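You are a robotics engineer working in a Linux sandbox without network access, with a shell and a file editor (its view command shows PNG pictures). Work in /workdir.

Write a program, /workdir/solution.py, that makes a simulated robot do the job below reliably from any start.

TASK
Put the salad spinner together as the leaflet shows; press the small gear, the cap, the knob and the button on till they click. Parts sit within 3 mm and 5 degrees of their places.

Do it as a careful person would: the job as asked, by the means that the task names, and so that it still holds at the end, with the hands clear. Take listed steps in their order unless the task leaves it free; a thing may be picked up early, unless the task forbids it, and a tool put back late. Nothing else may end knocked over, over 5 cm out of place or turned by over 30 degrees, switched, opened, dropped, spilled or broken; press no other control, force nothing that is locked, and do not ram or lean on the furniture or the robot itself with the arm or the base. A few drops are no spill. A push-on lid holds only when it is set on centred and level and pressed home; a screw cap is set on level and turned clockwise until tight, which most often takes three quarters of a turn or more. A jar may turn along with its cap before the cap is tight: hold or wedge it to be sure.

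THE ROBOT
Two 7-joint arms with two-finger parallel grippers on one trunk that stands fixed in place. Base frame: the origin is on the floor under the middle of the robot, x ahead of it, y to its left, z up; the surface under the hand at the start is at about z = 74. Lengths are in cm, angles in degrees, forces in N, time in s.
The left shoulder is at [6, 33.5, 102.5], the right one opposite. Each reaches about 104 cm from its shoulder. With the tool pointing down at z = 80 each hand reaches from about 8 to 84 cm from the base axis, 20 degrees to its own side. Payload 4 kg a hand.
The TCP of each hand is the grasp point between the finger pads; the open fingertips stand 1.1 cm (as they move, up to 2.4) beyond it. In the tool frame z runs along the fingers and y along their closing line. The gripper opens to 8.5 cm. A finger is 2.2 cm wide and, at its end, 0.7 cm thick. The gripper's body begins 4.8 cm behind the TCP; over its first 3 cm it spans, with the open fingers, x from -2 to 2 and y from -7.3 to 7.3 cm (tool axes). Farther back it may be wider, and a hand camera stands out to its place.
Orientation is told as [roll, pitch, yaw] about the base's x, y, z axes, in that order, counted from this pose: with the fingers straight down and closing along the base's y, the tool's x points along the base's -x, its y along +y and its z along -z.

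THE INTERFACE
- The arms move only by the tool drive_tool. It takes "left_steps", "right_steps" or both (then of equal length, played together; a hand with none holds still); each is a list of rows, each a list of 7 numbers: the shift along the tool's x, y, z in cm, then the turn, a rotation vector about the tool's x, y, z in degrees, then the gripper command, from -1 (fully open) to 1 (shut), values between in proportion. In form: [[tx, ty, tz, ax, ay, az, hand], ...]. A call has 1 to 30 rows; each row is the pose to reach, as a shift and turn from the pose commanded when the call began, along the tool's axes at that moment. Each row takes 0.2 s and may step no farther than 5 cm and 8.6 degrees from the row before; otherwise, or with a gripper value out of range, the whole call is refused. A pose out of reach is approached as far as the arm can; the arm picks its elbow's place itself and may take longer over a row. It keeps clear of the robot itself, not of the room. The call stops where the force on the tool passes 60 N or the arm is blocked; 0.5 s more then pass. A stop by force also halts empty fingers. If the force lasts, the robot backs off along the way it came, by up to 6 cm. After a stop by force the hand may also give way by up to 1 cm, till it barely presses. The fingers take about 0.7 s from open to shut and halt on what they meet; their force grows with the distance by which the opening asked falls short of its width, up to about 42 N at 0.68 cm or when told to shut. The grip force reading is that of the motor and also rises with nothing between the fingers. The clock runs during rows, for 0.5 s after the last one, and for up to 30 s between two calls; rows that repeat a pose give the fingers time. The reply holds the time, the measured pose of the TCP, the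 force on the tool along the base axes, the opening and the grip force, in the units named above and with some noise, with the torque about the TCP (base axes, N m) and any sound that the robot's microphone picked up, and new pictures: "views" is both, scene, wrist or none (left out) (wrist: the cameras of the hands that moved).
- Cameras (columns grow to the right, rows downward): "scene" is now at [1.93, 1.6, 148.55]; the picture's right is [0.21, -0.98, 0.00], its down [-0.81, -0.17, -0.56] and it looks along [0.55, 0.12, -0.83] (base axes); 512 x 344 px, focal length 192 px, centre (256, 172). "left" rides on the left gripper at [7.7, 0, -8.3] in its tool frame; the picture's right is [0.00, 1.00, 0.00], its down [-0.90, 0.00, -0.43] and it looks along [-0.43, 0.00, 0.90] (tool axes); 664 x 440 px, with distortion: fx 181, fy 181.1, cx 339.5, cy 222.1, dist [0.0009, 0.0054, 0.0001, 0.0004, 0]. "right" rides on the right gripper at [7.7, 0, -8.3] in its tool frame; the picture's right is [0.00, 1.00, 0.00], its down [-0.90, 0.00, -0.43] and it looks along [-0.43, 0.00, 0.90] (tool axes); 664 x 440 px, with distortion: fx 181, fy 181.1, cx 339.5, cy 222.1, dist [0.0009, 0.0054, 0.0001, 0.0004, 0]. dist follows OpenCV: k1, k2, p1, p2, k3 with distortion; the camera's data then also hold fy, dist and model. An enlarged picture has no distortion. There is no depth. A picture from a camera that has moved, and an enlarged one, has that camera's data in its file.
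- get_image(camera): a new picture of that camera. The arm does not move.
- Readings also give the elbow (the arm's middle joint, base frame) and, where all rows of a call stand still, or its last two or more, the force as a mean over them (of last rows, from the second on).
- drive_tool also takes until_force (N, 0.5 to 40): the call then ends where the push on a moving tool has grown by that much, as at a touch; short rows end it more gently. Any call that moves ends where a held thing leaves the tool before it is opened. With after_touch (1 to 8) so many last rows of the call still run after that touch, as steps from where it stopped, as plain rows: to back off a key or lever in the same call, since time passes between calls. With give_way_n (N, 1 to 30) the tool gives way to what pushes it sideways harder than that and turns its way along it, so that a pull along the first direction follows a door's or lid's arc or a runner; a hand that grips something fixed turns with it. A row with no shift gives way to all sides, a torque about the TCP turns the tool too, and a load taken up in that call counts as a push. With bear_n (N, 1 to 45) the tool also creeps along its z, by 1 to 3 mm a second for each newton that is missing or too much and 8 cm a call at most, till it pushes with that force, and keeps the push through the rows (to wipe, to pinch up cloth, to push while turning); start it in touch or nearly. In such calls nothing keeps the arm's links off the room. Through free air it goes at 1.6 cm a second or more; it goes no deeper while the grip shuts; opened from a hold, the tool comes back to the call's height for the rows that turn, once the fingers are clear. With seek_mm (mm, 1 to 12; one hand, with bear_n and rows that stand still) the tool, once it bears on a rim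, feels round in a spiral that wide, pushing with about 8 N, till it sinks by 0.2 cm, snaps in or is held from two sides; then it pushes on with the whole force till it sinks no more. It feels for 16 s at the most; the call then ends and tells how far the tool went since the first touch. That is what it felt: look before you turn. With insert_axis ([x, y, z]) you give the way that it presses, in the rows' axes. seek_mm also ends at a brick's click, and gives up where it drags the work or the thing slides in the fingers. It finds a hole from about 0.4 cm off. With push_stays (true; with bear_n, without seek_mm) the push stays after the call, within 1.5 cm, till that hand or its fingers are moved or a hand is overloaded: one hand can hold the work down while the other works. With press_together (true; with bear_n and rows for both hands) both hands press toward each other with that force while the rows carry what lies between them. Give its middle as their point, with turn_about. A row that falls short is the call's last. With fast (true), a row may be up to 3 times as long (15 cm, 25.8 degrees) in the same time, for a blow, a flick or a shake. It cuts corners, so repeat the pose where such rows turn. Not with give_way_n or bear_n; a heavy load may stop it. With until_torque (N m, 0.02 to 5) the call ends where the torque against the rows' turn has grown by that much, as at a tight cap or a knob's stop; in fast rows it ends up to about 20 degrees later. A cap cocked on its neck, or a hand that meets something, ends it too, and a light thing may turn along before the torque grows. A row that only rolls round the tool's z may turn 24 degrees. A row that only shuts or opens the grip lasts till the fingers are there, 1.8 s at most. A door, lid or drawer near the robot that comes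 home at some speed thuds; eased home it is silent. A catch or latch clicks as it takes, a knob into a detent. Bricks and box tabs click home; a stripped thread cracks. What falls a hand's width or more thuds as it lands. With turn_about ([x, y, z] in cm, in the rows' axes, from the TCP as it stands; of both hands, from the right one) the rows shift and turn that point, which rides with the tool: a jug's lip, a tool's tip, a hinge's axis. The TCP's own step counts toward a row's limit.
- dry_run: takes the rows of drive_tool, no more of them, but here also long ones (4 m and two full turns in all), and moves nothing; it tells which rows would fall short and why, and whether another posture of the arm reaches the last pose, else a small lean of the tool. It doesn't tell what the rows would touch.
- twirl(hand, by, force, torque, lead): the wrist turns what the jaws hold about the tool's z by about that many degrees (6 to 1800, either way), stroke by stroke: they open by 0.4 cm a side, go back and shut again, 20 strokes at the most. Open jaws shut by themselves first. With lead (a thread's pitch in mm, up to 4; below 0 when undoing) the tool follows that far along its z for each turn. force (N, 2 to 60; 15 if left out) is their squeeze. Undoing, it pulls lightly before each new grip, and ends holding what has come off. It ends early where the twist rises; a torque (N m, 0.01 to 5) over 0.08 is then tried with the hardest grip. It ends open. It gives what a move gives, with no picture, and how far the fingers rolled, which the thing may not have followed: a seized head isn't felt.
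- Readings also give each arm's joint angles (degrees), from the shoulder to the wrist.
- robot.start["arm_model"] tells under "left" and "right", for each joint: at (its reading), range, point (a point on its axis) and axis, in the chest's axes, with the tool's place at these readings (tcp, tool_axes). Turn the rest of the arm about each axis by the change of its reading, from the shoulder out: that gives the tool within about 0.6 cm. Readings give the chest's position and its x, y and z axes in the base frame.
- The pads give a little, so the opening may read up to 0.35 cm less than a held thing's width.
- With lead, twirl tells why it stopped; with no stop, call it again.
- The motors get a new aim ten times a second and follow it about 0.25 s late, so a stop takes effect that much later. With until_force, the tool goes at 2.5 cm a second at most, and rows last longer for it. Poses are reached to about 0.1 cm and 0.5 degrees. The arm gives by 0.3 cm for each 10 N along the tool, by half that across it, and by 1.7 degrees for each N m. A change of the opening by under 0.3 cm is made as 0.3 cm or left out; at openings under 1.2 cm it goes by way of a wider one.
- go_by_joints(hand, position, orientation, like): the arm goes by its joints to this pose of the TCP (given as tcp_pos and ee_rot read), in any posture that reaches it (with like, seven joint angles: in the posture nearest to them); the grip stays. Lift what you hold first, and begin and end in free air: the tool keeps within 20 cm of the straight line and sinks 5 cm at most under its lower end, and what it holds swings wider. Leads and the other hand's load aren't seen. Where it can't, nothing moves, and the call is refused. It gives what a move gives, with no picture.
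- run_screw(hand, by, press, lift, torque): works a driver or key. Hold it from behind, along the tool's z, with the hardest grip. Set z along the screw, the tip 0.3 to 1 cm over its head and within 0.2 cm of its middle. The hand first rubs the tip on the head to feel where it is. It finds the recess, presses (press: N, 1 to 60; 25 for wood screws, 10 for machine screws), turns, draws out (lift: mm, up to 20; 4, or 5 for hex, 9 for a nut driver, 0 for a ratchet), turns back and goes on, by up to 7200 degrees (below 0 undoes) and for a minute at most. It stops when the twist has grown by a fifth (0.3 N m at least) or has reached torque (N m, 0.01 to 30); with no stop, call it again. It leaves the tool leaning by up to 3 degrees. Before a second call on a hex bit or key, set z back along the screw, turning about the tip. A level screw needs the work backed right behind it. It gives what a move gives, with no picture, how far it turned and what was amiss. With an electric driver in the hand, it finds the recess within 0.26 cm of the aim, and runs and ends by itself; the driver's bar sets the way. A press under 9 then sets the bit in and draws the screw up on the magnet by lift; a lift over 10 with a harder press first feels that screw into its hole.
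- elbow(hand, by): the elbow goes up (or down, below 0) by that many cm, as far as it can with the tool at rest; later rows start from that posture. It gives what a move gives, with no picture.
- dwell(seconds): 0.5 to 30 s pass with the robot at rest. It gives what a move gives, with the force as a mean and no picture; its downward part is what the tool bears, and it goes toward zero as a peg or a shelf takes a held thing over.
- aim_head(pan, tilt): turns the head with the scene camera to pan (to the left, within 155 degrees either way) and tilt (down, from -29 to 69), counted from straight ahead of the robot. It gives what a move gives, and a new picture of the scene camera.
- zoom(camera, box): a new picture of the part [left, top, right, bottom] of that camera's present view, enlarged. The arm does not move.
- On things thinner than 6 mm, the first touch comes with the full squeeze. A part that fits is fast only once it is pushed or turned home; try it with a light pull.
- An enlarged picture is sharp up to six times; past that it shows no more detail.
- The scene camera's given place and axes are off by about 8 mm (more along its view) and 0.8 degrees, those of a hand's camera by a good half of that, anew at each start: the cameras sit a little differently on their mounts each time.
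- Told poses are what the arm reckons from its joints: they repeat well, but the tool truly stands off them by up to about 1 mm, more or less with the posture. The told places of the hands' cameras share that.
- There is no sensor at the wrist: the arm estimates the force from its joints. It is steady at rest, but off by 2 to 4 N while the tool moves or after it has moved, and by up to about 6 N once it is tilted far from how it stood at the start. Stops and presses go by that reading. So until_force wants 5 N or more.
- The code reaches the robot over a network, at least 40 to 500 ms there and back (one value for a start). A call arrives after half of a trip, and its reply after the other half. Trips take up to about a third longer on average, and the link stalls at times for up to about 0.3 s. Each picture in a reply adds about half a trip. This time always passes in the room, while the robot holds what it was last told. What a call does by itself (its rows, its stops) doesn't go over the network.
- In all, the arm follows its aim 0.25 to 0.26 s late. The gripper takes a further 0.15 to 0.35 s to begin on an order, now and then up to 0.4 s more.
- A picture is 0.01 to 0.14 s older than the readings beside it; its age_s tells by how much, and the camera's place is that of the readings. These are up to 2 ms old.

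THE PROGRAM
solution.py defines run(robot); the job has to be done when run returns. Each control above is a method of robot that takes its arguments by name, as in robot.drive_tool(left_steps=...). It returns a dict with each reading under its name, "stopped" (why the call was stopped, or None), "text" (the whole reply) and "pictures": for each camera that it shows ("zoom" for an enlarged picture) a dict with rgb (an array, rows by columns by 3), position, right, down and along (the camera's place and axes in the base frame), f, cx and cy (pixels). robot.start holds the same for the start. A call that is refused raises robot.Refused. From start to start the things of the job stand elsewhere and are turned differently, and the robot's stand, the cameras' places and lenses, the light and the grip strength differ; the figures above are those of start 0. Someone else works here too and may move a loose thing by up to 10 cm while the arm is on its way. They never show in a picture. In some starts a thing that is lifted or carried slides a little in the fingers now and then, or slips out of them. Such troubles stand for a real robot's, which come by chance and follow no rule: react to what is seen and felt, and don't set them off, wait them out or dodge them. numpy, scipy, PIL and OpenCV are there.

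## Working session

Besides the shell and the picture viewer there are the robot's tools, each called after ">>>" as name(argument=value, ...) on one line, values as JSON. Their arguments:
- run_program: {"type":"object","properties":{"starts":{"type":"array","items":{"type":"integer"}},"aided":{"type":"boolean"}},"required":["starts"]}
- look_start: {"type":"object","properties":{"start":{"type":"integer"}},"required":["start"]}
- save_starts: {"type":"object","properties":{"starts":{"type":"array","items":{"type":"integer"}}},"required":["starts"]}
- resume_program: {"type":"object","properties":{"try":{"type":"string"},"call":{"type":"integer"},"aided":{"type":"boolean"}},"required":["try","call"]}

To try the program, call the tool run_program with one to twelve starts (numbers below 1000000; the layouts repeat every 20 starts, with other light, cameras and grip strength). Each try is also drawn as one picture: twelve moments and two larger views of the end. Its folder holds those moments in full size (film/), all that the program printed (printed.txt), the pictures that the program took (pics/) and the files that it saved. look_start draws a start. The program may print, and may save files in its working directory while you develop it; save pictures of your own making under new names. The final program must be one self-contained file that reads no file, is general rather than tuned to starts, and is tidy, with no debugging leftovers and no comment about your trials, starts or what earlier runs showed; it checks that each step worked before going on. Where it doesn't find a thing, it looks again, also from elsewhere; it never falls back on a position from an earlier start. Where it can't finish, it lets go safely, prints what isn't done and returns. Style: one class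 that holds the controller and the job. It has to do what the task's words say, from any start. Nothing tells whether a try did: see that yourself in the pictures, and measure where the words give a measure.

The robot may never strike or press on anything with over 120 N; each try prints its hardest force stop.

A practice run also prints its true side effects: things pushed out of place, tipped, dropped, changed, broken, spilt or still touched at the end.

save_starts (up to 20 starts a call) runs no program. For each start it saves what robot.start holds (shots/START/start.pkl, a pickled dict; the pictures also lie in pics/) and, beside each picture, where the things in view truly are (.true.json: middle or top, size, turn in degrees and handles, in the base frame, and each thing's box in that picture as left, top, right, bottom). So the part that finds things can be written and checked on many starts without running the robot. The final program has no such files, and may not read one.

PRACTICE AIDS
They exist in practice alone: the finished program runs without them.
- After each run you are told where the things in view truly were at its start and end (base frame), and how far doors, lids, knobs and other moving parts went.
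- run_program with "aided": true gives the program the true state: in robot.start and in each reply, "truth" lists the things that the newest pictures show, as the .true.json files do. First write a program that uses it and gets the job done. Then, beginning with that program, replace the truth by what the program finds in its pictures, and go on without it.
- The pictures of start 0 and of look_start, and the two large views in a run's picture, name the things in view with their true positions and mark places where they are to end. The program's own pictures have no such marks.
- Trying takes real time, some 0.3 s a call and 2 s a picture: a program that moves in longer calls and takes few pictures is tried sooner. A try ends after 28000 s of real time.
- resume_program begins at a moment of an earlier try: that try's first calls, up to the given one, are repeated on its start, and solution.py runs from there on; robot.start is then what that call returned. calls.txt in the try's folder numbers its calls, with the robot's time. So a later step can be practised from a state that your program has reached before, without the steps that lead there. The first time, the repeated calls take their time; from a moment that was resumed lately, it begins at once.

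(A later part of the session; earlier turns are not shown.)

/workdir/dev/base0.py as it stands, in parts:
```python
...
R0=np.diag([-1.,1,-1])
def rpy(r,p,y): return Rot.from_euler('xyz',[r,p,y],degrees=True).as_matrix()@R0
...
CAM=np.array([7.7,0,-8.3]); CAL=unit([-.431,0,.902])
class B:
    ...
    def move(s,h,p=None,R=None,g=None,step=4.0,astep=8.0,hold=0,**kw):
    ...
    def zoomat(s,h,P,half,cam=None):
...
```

View /workdir/pics/m1.png

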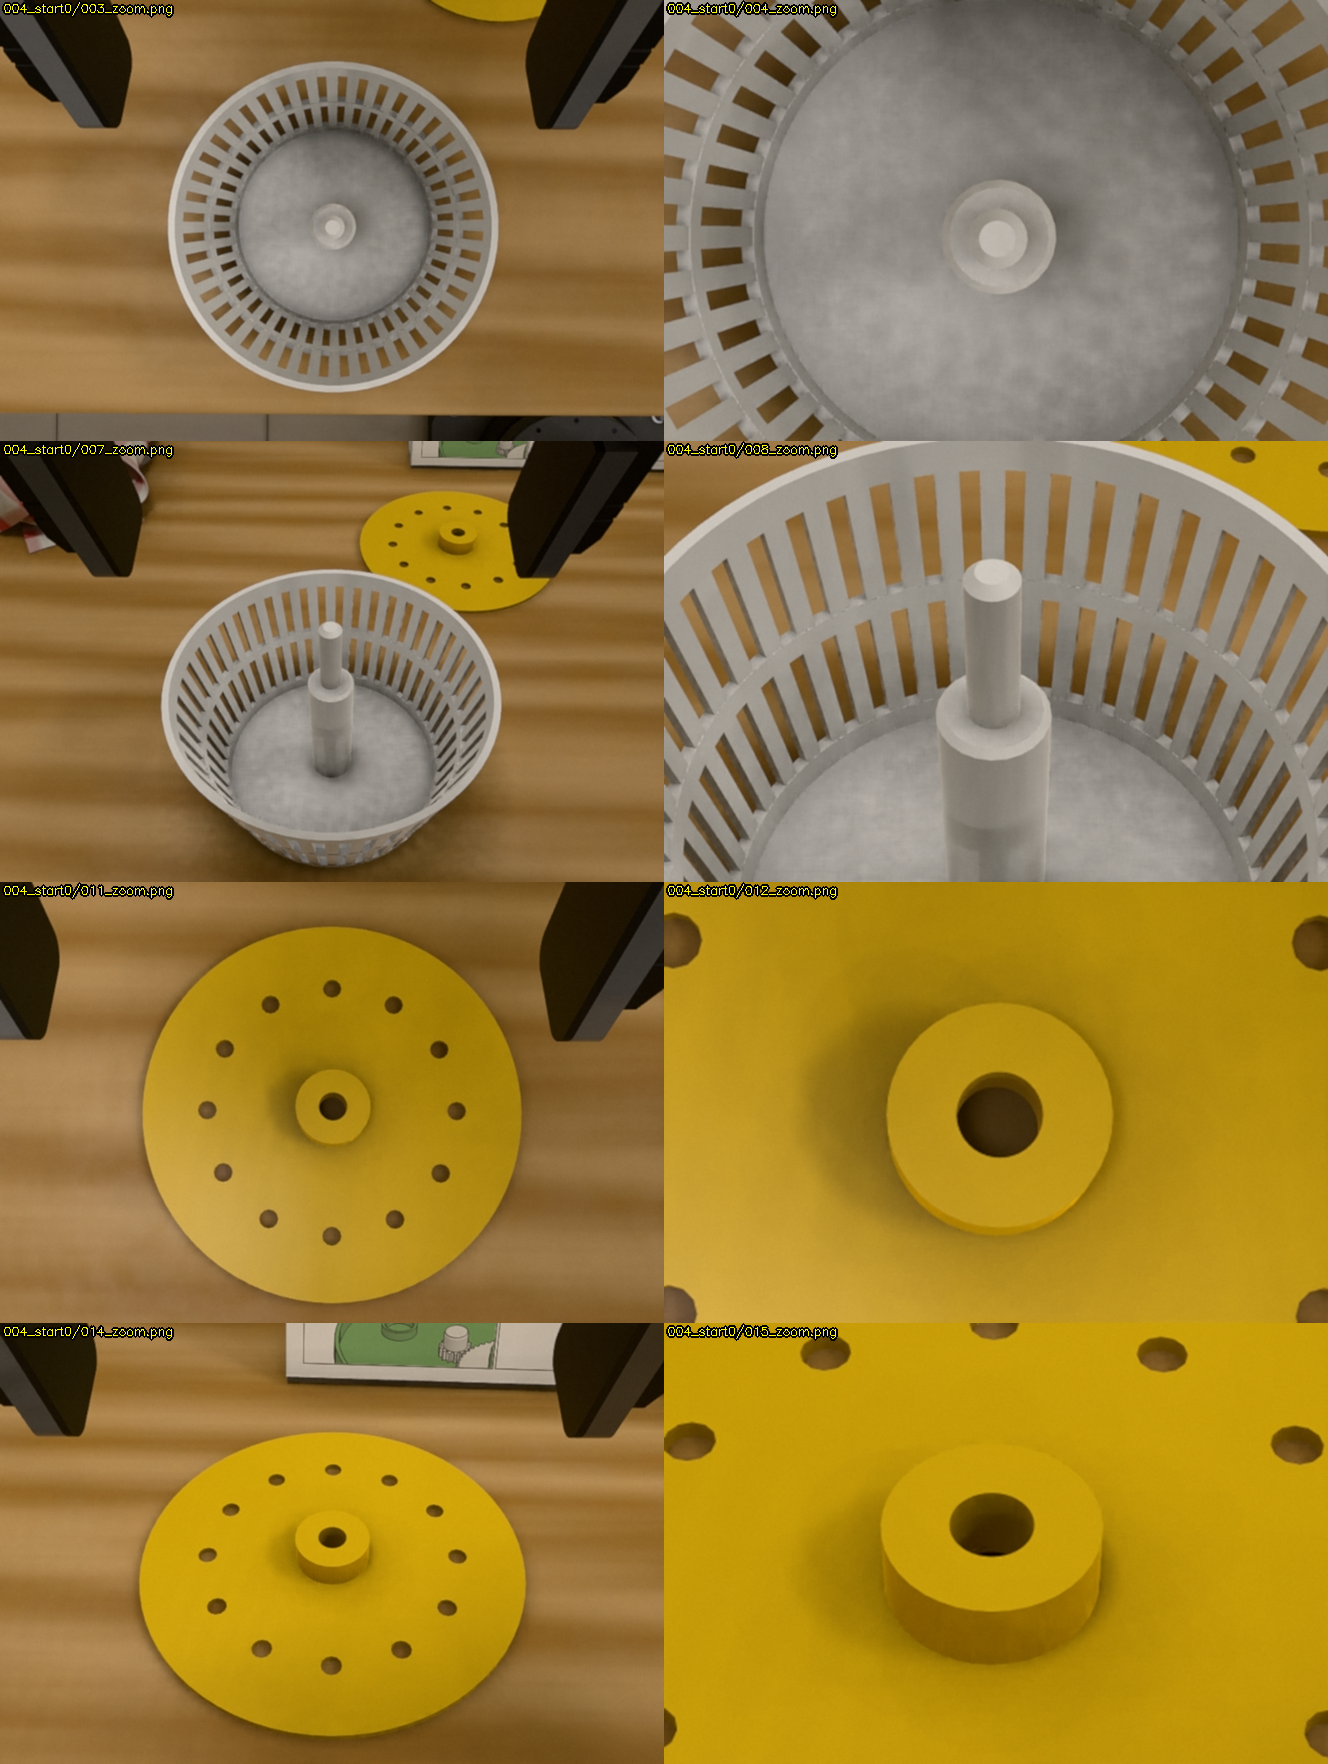

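View /workdir/pics/m2.png

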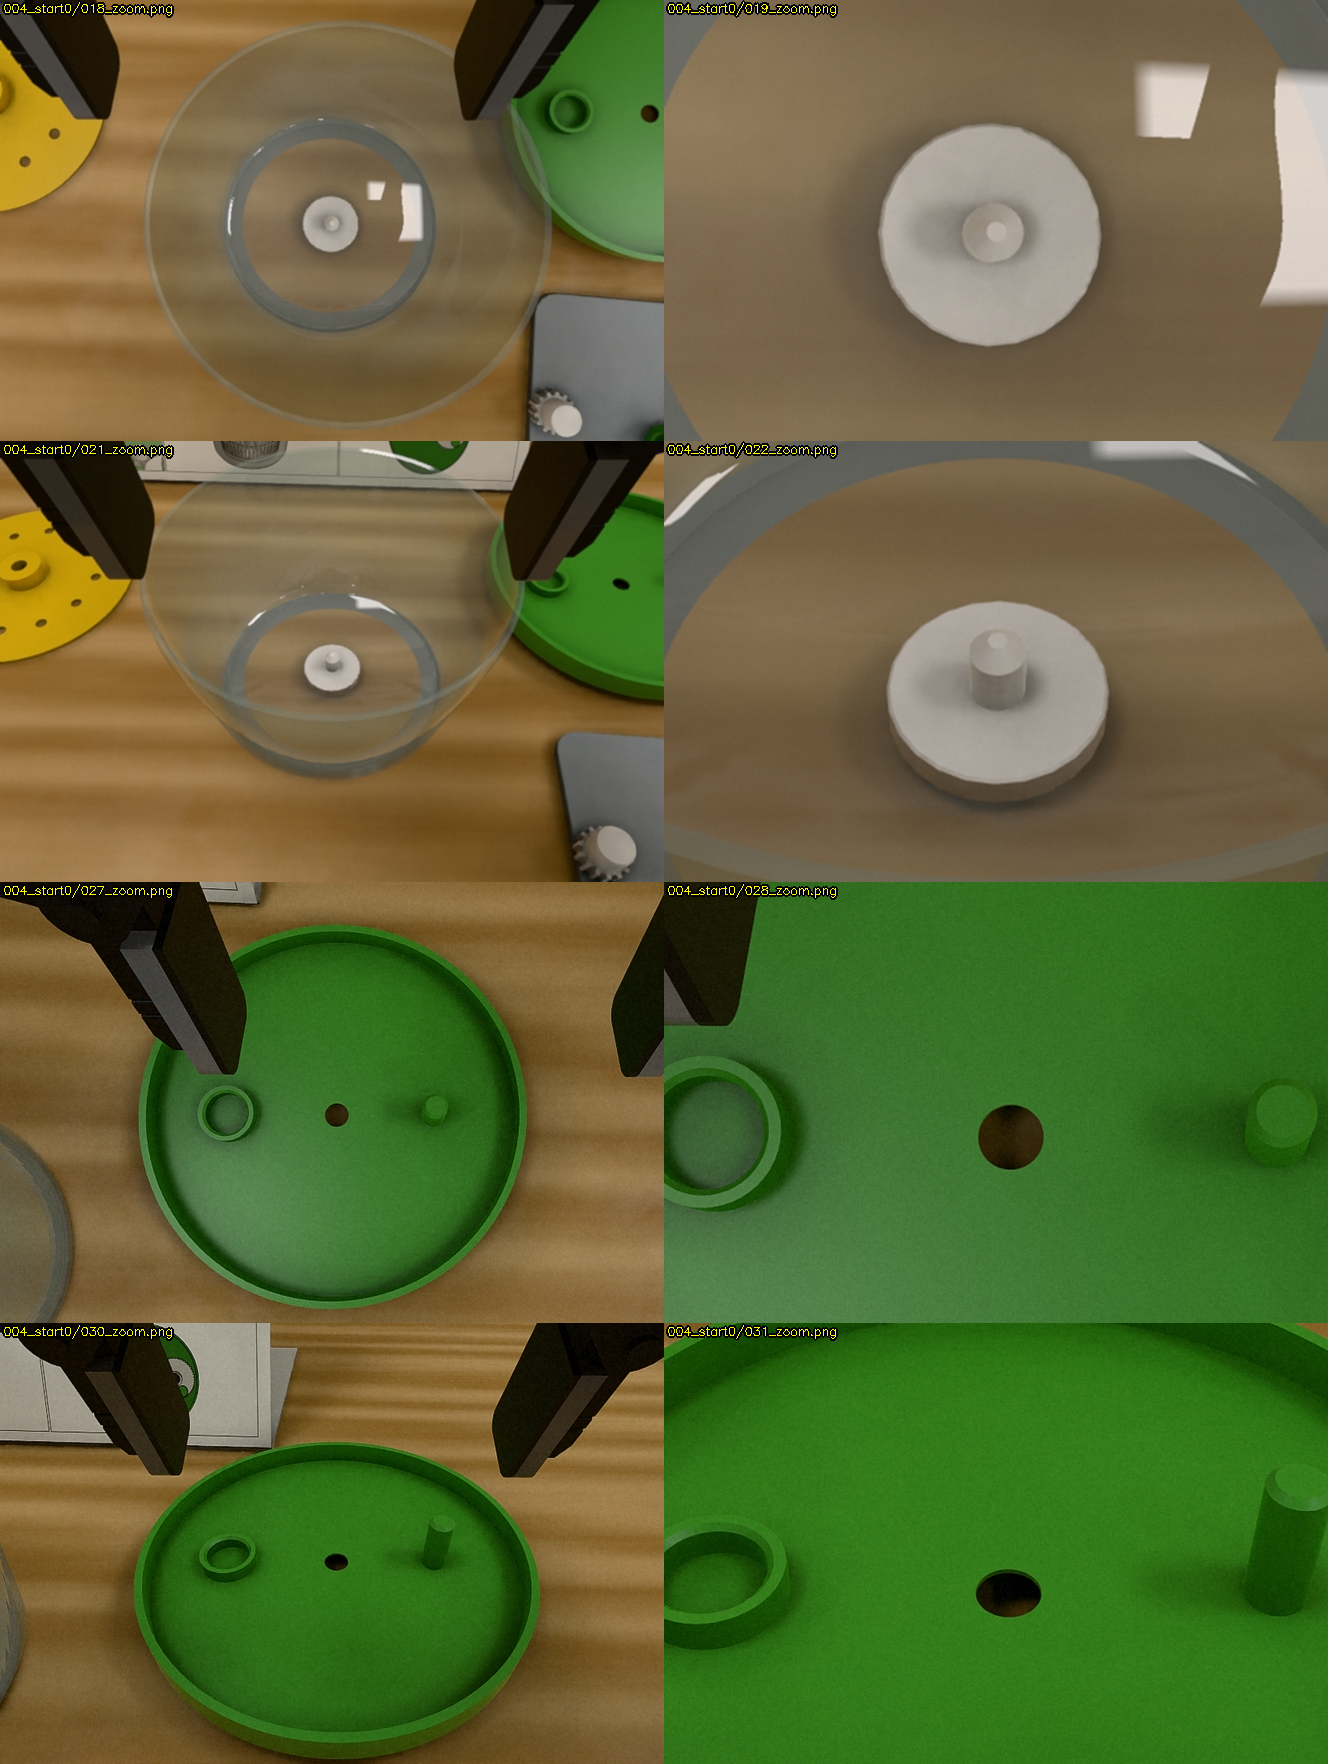

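View /workdir/pics/m3.png

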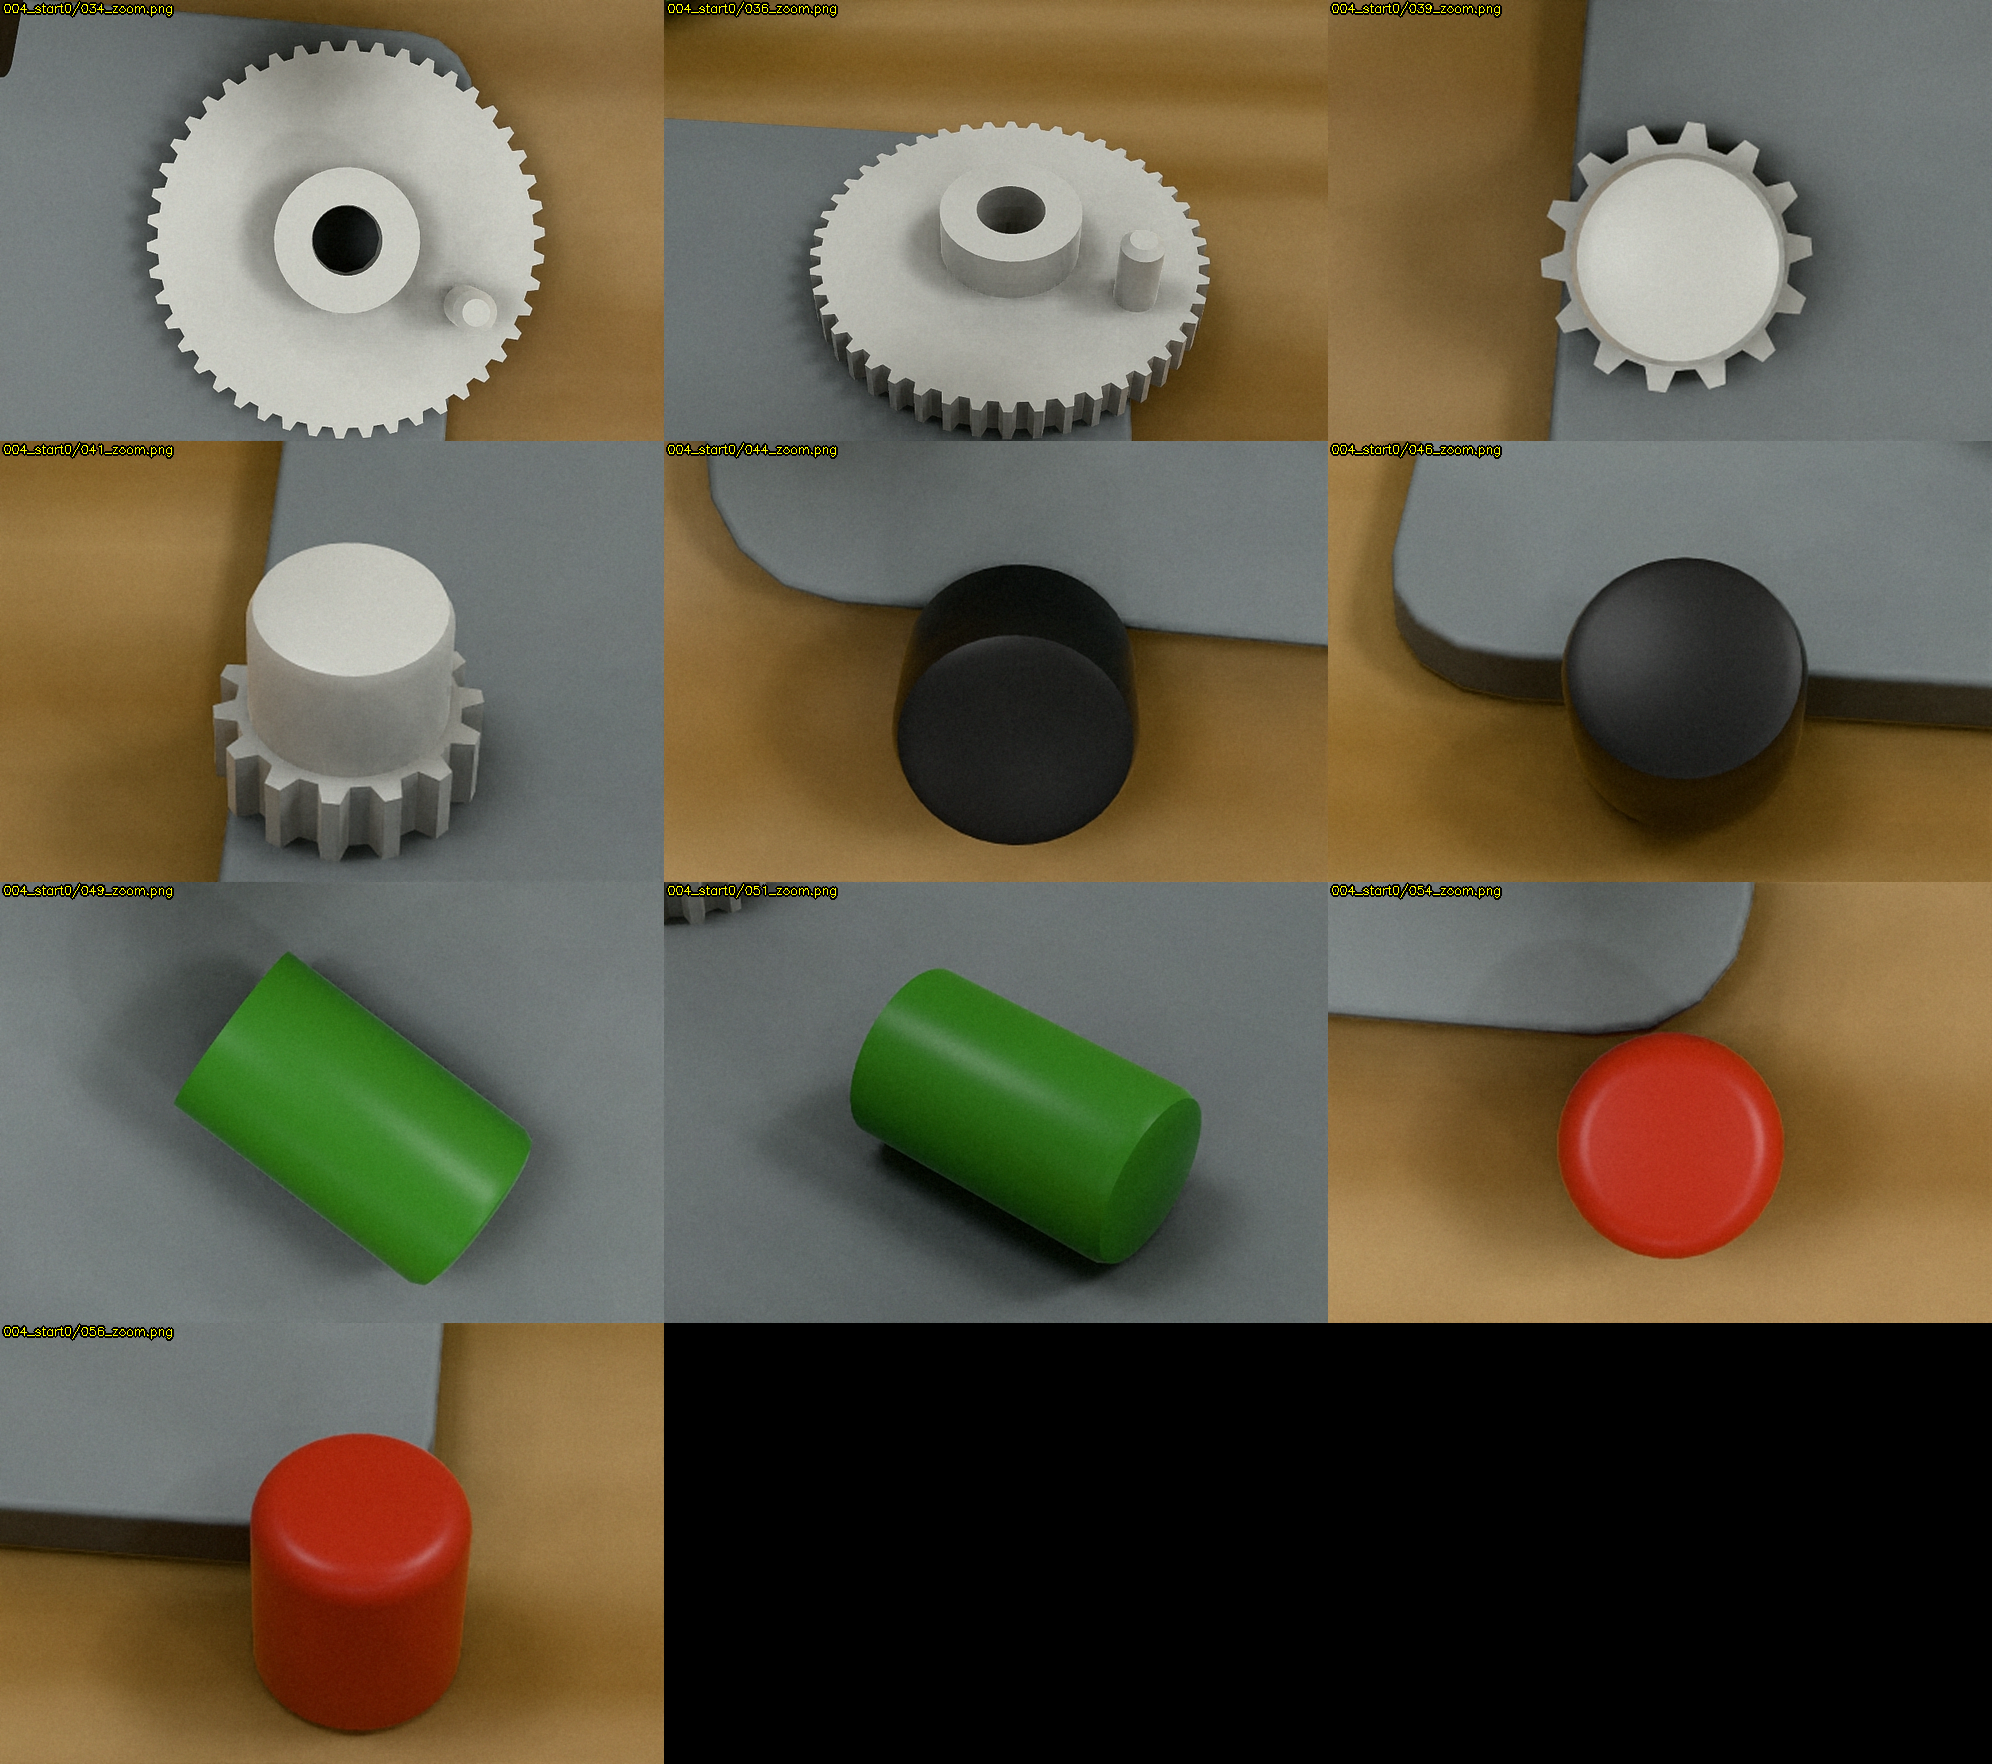

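```bash
cd /workdir/dev; cat > rec.py <<'E'
import pickle as _pk
class _Rec:
    """Development only: logs every call and reply."""
    def __init__(s,robot):
        s._r=robot; s.start=robot.start; s.Refused=robot.Refused; s._f=open('log.pkl','wb'); s._n=0
        s._dump('start',{},robot.start)
    def _dump(s,name,kw,r):
        _pk.dump((s._n,name,kw,r),s._f); s._f.flush()
    def __getattr__(s,name):
        def f(**kw):
            s._n+=1
            r=getattr(s._r,name)(**kw)
            s._dump(name,kw,r)
            return r
        return f
E
cat > e3.py <<'E'
def run(robot):
    robot=_Rec(robot)
    b=B(robot); T=dict(b.truth)
    c=lambda n: np.array(T[n]['centre'])
    def at(h,P,off,yaw,pitch,halves):
        # camera at P+off (off in the yawed frame)
        Rz=Rot.from_euler('z',yaw,degrees=True).as_matrix(); R=rpy(0,pitch,yaw)
        b.move(h,np.array(P)+Rz@np.array(off,float)-R@CAM,R)
        for half in halves: b.zoomat(h,P,half)
    b.move('left',[45,45,105])
    k=c('large gear')
    for yaw,pitch,off in ((0,0,[-4,0,18]),(60,0,[-4,0,18]),(120,0,[-4,0,18]),(180,0,[-4,0,18]),(240,0,[-4,0,18]),(180,30,[0,0,20]),(90,0,[-10,0,24]),(0,-20,[-13,0,14]),(0,0,[-3,10,17]),(0,0,[-3,-10,17])):
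        at('right',k,off,yaw,pitch,[4.6])
    k=c('spinner lid')
    for yaw,pitch,off in ((0,0,[-3,0,24]),(0,0,[-14,0,22]),(0,-20,[-22,0,18]),(60,0,[-5,0,24]),(0,0,[-4,-14,22])):
        at('right',k,off,yaw,pitch,[11,5.5])
    for n in ('small gear','gear cap','crank knob','brake button'):
        k=np.array(b.truth[n]['centre'])
        for yaw,pitch,off in ((0,-15,[-12,0,14]),(0,0,[-1,-12,17]),(0,0,[0,5,19])):
            at('right',k,off,yaw,pitch,[2.4])
    b.move('right',[40,-35,100],R0)
    k=c('basket cover')
    for yaw,pitch,off in ((0,0,[-3,0,24]),(0,0,[-14,0,24]),(0,-20,[-22,0,24]),(60,0,[-5,0,24]),(120,0,[-3,0,24]),(0,0,[-4,12,24])):
        at('left',k,off,yaw,pitch,[9,3])
    k=c('spinner basket')+[0,0,2]
    for yaw,pitch,off in ((0,0,[-1,0,24]),(0,-10,[-16,0,20]),(90,0,[-10,0,22]),(180,0,[-10,0,22]),(90,-30,[-26,0,14])):
        at('left',k,off,yaw,pitch,[10,5])
    b.move('left',[45,30,105],R0)
    k=c('spinner bowl')
    for yaw,pitch,off in ((0,0,[-2,0,26]),(0,-10,[-16,0,24]),(0,0,[-3,12,26]),(0,-30,[-28,0,20])):
        at('left',k,off,yaw,pitch,[12]); b.zoomat('left',k-[0,0,4.5],3)
E
cat base0.py rec.py e3.py > ../solution.py
```

```text
(no output)
```

>>> run_program(starts=[0], aided=true)

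```text
start 0: the program ran to its end; ended at 146 s after 107 calls; force stops 0; side effects: none; picture: runs/005_start0/film.png
truly, at the start (base frame, cm): spinner bowl middle [56.9, 6.9, 79.3], turned -91.0 degrees; spinner basket middle [45.2, 40.2, 79.7], turned 58.0 degrees; basket cover middle [65.5, 30.0, 74.7], turned 0.0 degrees; spinner lid middle [64.3, -14.0, 75.9], turned -90.0 degrees; large gear middle [46.5, -28.5, 75.8], turned -119.0 degrees; small gear middle [45.3, -6.9, 75.7], turned 121.0 degrees; gear cap middle [39.1, -8.4, 75.1], turned -161.0 degrees; crank knob middle [42.9, -14.3, 75.7], turned -33.0 degrees; brake button middle [37.3, -29.6, 75.1], turned 107.0 degrees; prep board middle [45.4, -18.3, 74.3], turned -95.0 degrees; spinner leaflet middle [86.4, 11.2, 87.3], turned -92.0 degrees
truly, at the end (base frame, cm): spinner bowl middle [57.0, 6.7, 79.3], turned -93.0 degrees; spinner basket middle [45.2, 40.2, 79.7], turned 58.0 degrees; basket cover middle [65.5, 30.0, 74.7], turned 0.0 degrees; spinner lid middle [64.3, -14.0, 75.9], turned -90.0 degrees; large gear middle [46.5, -28.5, 75.8], turned -119.0 degrees; small gear middle [45.3, -6.9, 75.7], turned 121.0 degrees; gear cap middle [39.1, -8.4, 75.1], turned -161.0 degrees; crank knob middle [42.9, -14.3, 75.7], turned -33.0 degrees; brake button middle [37.3, -29.6, 75.1], turned 107.0 degrees; prep board middle [45.4, -18.3, 74.3], turned -95.0 degrees
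short right [ 44.6 -25.3  85.5] 2.5202727865975767 43.201363827229414 t: 10.7
left_tcp_pos: [45.02, 44.89, 104.98]
left_ee_rot: [0.0, -0.1, -0.1]
left_force: [1.0, -0.1, -0.2]
left_wrist_torque: [0.02, 0.12, -0.05]
left_gripper_width: 8.5
left_grip_force: 0.1
left_joint angles: [-58.8, 24.8, -62.2, 88.1, 22.2, 80.4, 175.2]
left_elbow: [14.11, 48.11, 140.91]
right_tcp_
short right [ 42.8 -28.5  85.5] 5.413252257192532 102.70031404850839 t: 12.3
left_tcp_pos: [45.01, 44.89, 104.98]
left_ee_rot: [0.0, 0.0, -0.1]
left_force: [1.0, -0.1, -0.2]
left_wrist_torque: [0.02, 0.12, -0.06]
left_gripper_width: 8.5
left_grip_force: 0.2
left_joint angles: [-58.8, 24.8, -62.2, 88.1, 22.2, 80.4, 175.2]
left_elbow: [14.11, 48.11, 140.91]
right_tcp_p
short right [ 44.6 -31.7  85.5] 6.911803400003218 162.2000614949974 t: 13.9
left_tcp_pos: [45.01, 44.89, 104.98]
left_ee_rot: [0.0, 0.0, -0.1]
left_force: [1.0, 0.0, -0.2]
left_wrist_torque: [0.01, 0.13, -0.05]
left_gripper_width: 8.5
left_grip_force: 0.1
left_joint angles: [-58.8, 24.8, -62.2, 88.1, 22.2, 80.4, 175.2]
left_elbow: [14.11, 48.11, 140.91]
right_tcp_po
short right [ 44.  -28.5  84.8] 4.488888232398887 105.24108392916767 t: 15.8
left_tcp_pos: [45.01, 44.89, 104.98]
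left_ee_rot: [0.0, -0.1, -0.1]
left_force: [1.0, 0.0, -0.2]
left_wrist_torque: [-0.01, 0.1, -0.08]
left_gripper_width: 8.5
left_grip_force: 0.1
left_joint angles: [-58.8, 24.8, -62.2, 88.1, 22.2, 80.4, 175.2]
left_elbow: [14.11, 48.11, 140.91]
right_tcp_p
short right [ 46.5 -30.8  91.5] 8.030927717269034 11.719095907154154 t: 17.5
left_tcp_pos: [45.01, 44.89, 104.98]
left_ee_rot: [0.0, 0.0, -0.1]
left_force: [1.0, 0.0, -0.2]
left_wrist_torque: [0.0, 0.1, -0.07]
left_gripper_width: 8.5
left_grip_force: 0.1
left_joint angles: [-58.8, 24.8, -62.2, 88.1, 22.2, 80.4, 175.2]
left_elbow: [14.11, 48.11, 140.91]
right_tcp_pos:
short right [ 65.6 -11.7  91.6] 1.8106465266277478 8.3070466685781 t: 41.6
left_tcp_pos: [45.01, 44.89, 104.98]
left_ee_rot: [0.0, 0.0, -0.1]
left_force: [0.6, -0.6, 0.2]
left_wrist_torque: [0.16, -0.01, -0.09]
left_gripper_width: 8.5
left_grip_force: 0.0
left_joint angles: [-58.8, 24.8, -62.2, 88.1, 22.2, 80.4, 175.2]
left_elbow: [14.09, 48.1, 140.91]
right_tcp_po
```

```bash
cd /workdir; ls runs/005_start0; cat > dev/lg.py <<'E'
import pickle,glob
def load(run):
    if not '/' in run: run=sorted(glob.glob(f'/workdir/runs/{run}*'))[0]
    out=[]
    with open(run+'/log.pkl','rb') as f:
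        while True:
            try: out.append(pickle.load(f))
            except EOFError: break
    return out
E
cd dev; python3 - <<'E'
from lg import load
L=load('005')
for n,name,kw,r in L:
    if name=='drive_tool':
        h='left' if 'left_steps' in kw else 'right'
        ex=[l for l in r['text'].split('\n') if not l.startswith(('left_','right_','t:','chest','head'))]
        if n<45 or ex: print(n,h,r[h+'_tcp_pos'],r[h+'_ee_rot'],r[h+'_joint angles'],ex)
print(L[3][3].keys())
E
```

```text
calls.txt
film
film.png
log.pkl
pics
printed.txt
solution.py
1 left [45.02, 44.88, 104.97] [0.0, 0.0, -0.1] [-58.8, 24.9, -62.2, 88.1, 22.2, 80.4, 175.2] ["left joints allow a turn about the tool's z of: [40.0, -360.0]"]
2 right [50.15, -28.48, 85.49] [-0.1, 0.0, 0.1] [-31.8, 49.7, -64.6, 101.5, 50.5, 63.4, 129.7] ["right joints allow a turn about the tool's z of: [360.0, -60.0]"]
4 right [48.43, -25.35, 85.51] [0.1, -0.2, 59.8] [-32.3, 59.0, -79.3, 104.0, 61.3, 73.7, 175.3] ["right joints allow a turn about the tool's z of: [360.0, 0.0]"]
6 right [47.17, -25.26, 85.49] [-0.3, -0.1, 76.8] [-25.7, 92.3, -118.1, 106.7, 84.0, 117.5, 174.9] ['right hand out of reach, approached as far as the arm can: row 3 (row 3: joint 6, 7 at its end (1 is at the shoulder); short by 0.2 cm and 5.0 degrees)', "right joints allow a turn about the tool's z of: [360.0, 0.0]"]
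8 right [47.06, -25.16, 85.51] [-0.3, 0.0, 77.3] [-25.6, 92.2, -118.0, 106.9, 83.9, 117.4, 175.1] ['right hand out of reach, approached as far as the arm can: row 1 (row 1: joint 6, 7 at its end (1 is at the shoulder); short by 0.4 cm and 8.0 degrees)', "right joints allow a turn about the tool's z of: [360.0, 0.0]"]
10 right [46.96, -25.19, 85.53] [-0.3, 0.0, 77.8] [-25.7, 92.2, -118.0, 107.1, 83.8, 117.5, 175.4] ['right hand out of reach, approached as far as the arm can: row 1 (row 1: joint 6, 7 at its end (1 is at the shoulder); short by 0.3 cm and 7.0 degrees)', "right joints allow a turn about the tool's z of: [360.0, 0.0]"]
12 right [46.83, -25.11, 85.5] [-0.3, 0.0, 77.8] [-25.6, 92.1, -118.0, 107.3, 83.7, 117.4, 175.1] ['right hand out of reach, approached as far as the arm can: row 1 (row 1: joint 6, 7 at its end (1 is at the shoulder); short by 0.3 cm and 7.0 degrees)', "right joints allow a turn about the tool's z of: [360.0, 0.0]"]
14 right [46.75, -25.23, 85.72] [-0.5, 0.5, 78.3] [-25.5, 91.7, -117.9, 107.4, 83.4, 117.7, 175.3] ['right hand out of reach, approached as far as the arm can: row 1 (row 1: joint 6, 7 at its end (1 is at the shoulder); short by 2.6 cm and 4.0 degrees)', "right joints allow a turn about the tool's z of: [360.0, 0.0]"]
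16 right [43.56, -28.47, 84.63] [0.1, -20.2, -0.3] [-38.9, 76.5, -104.0, 134.1, 90.8, 92.7, 83.4] ["right joints allow a turn about the tool's z of: [260.0, -90.0]"]
18 right [51.22, -18.51, 84.45] [-0.1, 0.3, 0.2] [-20.6, 79.6, -98.6, 95.4, 78.4, 97.6, 103.9] ["right joints allow a turn about the tool's z of: [360.0, -70.0]"]
20 right [51.21, -38.39, 84.43] [0.2, -0.1, -0.2] [-46.8, 79.4, -99.2, 99.8, 77.8, 96.9, 125.2] ["right joints allow a turn about the tool's z of: [360.0, -50.0]"]
22 right [68.91, -14.25, 91.72] [0.0, -0.2, 0.3] [-0.6, 74.0, -92.4, 41.0, 81.2, 103.4, 138.5] ["right joints allow a turn about the tool's z of: [320.0, -30.0]"]
25 right [57.95, -13.72, 89.58] [0.0, 0.1, -0.2] [-10.9, 74.2, -96.0, 74.4, 76.1, 99.9, 114.4] ["right joints allow a turn about the tool's z of: [360.0, -60.0]"]
28 right [52.4, -14.09, 88.68] [0.0, -20.2, -0.1] [-16.8, 69.5, -95.6, 108.1, 89.0, 89.6, 87.5] ["right joints allow a turn about the tool's z of: [260.0, -80.0]"]
31 right [63.96, -12.14, 91.16] [-1.0, -2.3, 52.1] [-3.4, 82.0, -112.6, 60.2, 95.6, 111.4, 175.1] ['right hand out of reach, approached as far as the arm can: row 8 (row 8: joint 7 at its end (1 is at the shoulder); short by 1.8 cm and 8.0 degrees)', "right joints allow a turn about the tool's z of: [350.0, 0.0]"]
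34 right [68.05, -28.05, 89.63] [0.2, 0.2, 0.3] [-18.4, 76.5, -96.5, 55.0, 82.1, 103.0, 142.0] ["right joints allow a turn about the tool's z of: [320.0, -30.0]"]
37 right [42.93, -6.75, 83.5] [-0.4, -15.4, 0.1] [-2.3, 73.4, -92.5, 113.4, 88.1, 91.6, 68.9] ["right joints allow a turn about the tool's z of: [250.0, -100.0]"]
39 right [52.07, -18.95, 84.32] [0.5, 0.5, 0.1] [-21.3, 79.3, -97.7, 94.0, 78.1, 96.5, 106.0] ["right joints allow a turn about the tool's z of: [360.0, -70.0]"]
41 right [53.06, -1.83, 86.37] [-0.5, -0.1, -0.1] [3.0, 76.8, -93.9, 74.0, 78.5, 97.7, 101.7] ["right joints allow a turn about the tool's z of: [360.0, -70.0]"]
43 right [36.64, -8.4, 83.02] [0.4, -15.2, -0.5] [-0.7, 71.1, -93.1, 124.1, 85.5, 90.1, 56.0] ["right joints allow a turn about the tool's z of: [230.0, -120.0]"]
45 right [45.84, -20.37, 83.74] [0.1, 0.3, 0.3] [-25.0, 78.6, -98.8, 107.2, 76.2, 94.8, 96.6] ["right joints allow a turn about the tool's z of: [360.0, -80.0]"]
47 right [46.82, -3.3, 85.77] [-0.4, -0.3, -0.1] [-0.2, 75.8, -94.8, 88.6, 76.2, 95.3, 90.3] ["right joints allow a turn about the tool's z of: [360.0, -80.0]"]
49 right [40.48, -14.41, 83.68] [0.2, -15.2, -0.1] [-13.4, 71.7, -95.6, 125.6, 86.0, 89.5, 67.1] ["right joints allow a turn about the tool's z of: [250.0, -110.0]"]
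51 right [49.61, -26.19, 84.35] [0.0, 0.2, 0.3] [-32.1, 78.6, -98.7, 102.4, 76.7, 95.9, 108.5] ["right joints allow a turn about the tool's z of: [360.0, -70.0]"]
53 right [50.7, -9.39, 86.39] [0.0, 0.0, -0.2] [-8.5, 75.6, -95.5, 88.0, 75.7, 95.8, 98.9] ["right joints allow a turn about the tool's z of: [360.0, -80.0]"]
55 right [34.87, -29.62, 83.07] [0.1, -14.9, -0.2] [-40.1, 72.5, -104.7, 144.8, 82.4, 88.1, 73.0] ["right joints allow a turn about the tool's z of: [250.0, -110.0]"]
57 right [44.01, -41.44, 83.88] [-0.3, -0.2, 0.0] [-55.3, 82.8, -104.9, 113.1, 77.6, 100.8, 120.2] ["right joints allow a turn about the tool's z of: [360.0, -50.0]"]
59 right [44.98, -24.69, 85.82] [-0.1, 0.3, 0.0] [-32.0, 74.6, -99.5, 109.6, 72.1, 93.6, 100.5] ["right joints allow a turn about the tool's z of: [360.0, -80.0]"]
61 right [39.98, -35.0, 99.93] [0.2, -0.1, 0.1] [-53.5, 59.1, -113.3, 106.1, 53.3, 100.4, 117.4] ["right joints allow a turn about the tool's z of: [350.0, -70.0]"]
62 left [70.15, 30.21, 90.57] [0.0, -0.1, 0.0] [-13.0, 59.7, -47.9, 48.2, 40.1, 84.4, 159.2] ["left joints allow a turn about the tool's z of: [20.0, -360.0]"]
65 left [59.36, 29.81, 90.24] [0.1, 0.1, -0.1] [-23.1, 48.2, -52.0, 78.8, 38.3, 71.4, 148.5] ["left joints allow a turn about the tool's z of: [40.0, -360.0]"]
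68 left [53.54, 30.0, 93.57] [0.1, -19.8, 0.1] [-35.3, 28.1, -55.6, 110.1, 44.4, 40.9, 135.7] ["left joints allow a turn about the tool's z of: [60.0, -360.0]"]
71 left [66.77, 32.29, 90.35] [-0.3, 0.0, 59.9] [-14.8, 52.0, -36.4, 60.2, 28.7, 75.6, 102.8] ["left joints allow a turn about the tool's z of: [80.0, -310.0]"]
74 left [63.28, 34.1, 90.52] [-0.1, 0.1, 120.1] [-12.8, 44.5, -23.0, 70.0, 17.0, 68.7, 49.5] ["left joints allow a turn about the tool's z of: [150.0, -270.0]"]
77 left [69.12, 42.13, 90.31] [-0.2, 0.2, 0.1] [-23.9, 59.2, -47.0, 49.6, 38.9, 83.6, 169.8] ["left joints allow a turn about the tool's z of: [10.0, -360.0]"]
80 left [51.81, 40.11, 97.39] [0.3, 0.0, -0.1] [-42.5, 35.8, -57.0, 87.4, 31.1, 73.7, 161.7] ["left joints allow a turn about the tool's z of: [40.0, -360.0]"]
83 left [38.3, 40.2, 94.93] [-0.2, -9.8, -0.1] [-81.1, 22.9, -83.8, 121.6, 30.4, 49.3, 161.1] ["left joints allow a turn about the tool's z of: [70.0, -360.0]"]
86 left [45.13, 37.92, 95.4] [-0.3, -0.3, 90.3] [-40.1, 23.4, -45.2, 103.0, 19.2, 61.1, 77.7] ["left joints allow a turn about the tool's z of: [150.0, -280.0]"]
89 left [47.54, 40.16, 95.37] [0.3, -0.4, 179.9] [-25.3, 22.6, -21.0, 98.0, 8.6, 61.5, 1.7] ["left joints allow a turn about the tool's z of: [230.0, -250.0]"]
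92 left [45.19, 25.09, 92.31] [-0.2, -30.2, 90.0] [7.5, 35.5, -36.0, 97.8, 42.8, 80.1, 30.0] ["left joints allow a turn about the tool's z of: [170.0, -310.0]"]
95 left [44.97, 30.06, 105.07] [-0.1, -0.3, 0.1] [-45.2, 27.9, -75.5, 91.1, 27.3, 82.0, 147.6] ["left joints allow a turn about the tool's z of: [60.0, -350.0]"]
96 left [62.55, 6.81, 96.9] [0.1, 0.5, -0.2] [8.3, 56.3, -53.9, 45.8, 41.9, 92.5, 136.5] ["left joints allow a turn about the tool's z of: [40.0, -340.0]"]
99 left [49.91, 6.95, 96.4] [-0.3, -10.5, 0.2] [-0.7, 37.7, -58.8, 89.3, 43.3, 67.5, 113.1] ["left joints allow a turn about the tool's z of: [80.0, -360.0]"]
102 left [61.6, 18.86, 96.89] [0.0, 0.5, 0.0] [-9.0, 50.7, -57.1, 61.6, 40.4, 86.5, 141.4] ["left joints allow a turn about the tool's z of: [40.0, -350.0]"]
105 left [39.74, 6.86, 95.89] [0.4, -30.3, -0.1] [16.7, 17.9, -47.7, 119.0, 57.4, 49.1, 79.0] ["left joints allow a turn about the tool's z of: [110.0, -270.0]"]
dict_keys(['stopped', 'text', '4.74 times; it has an f, cx and cy of its own', 'truth', 'pictures'])
```

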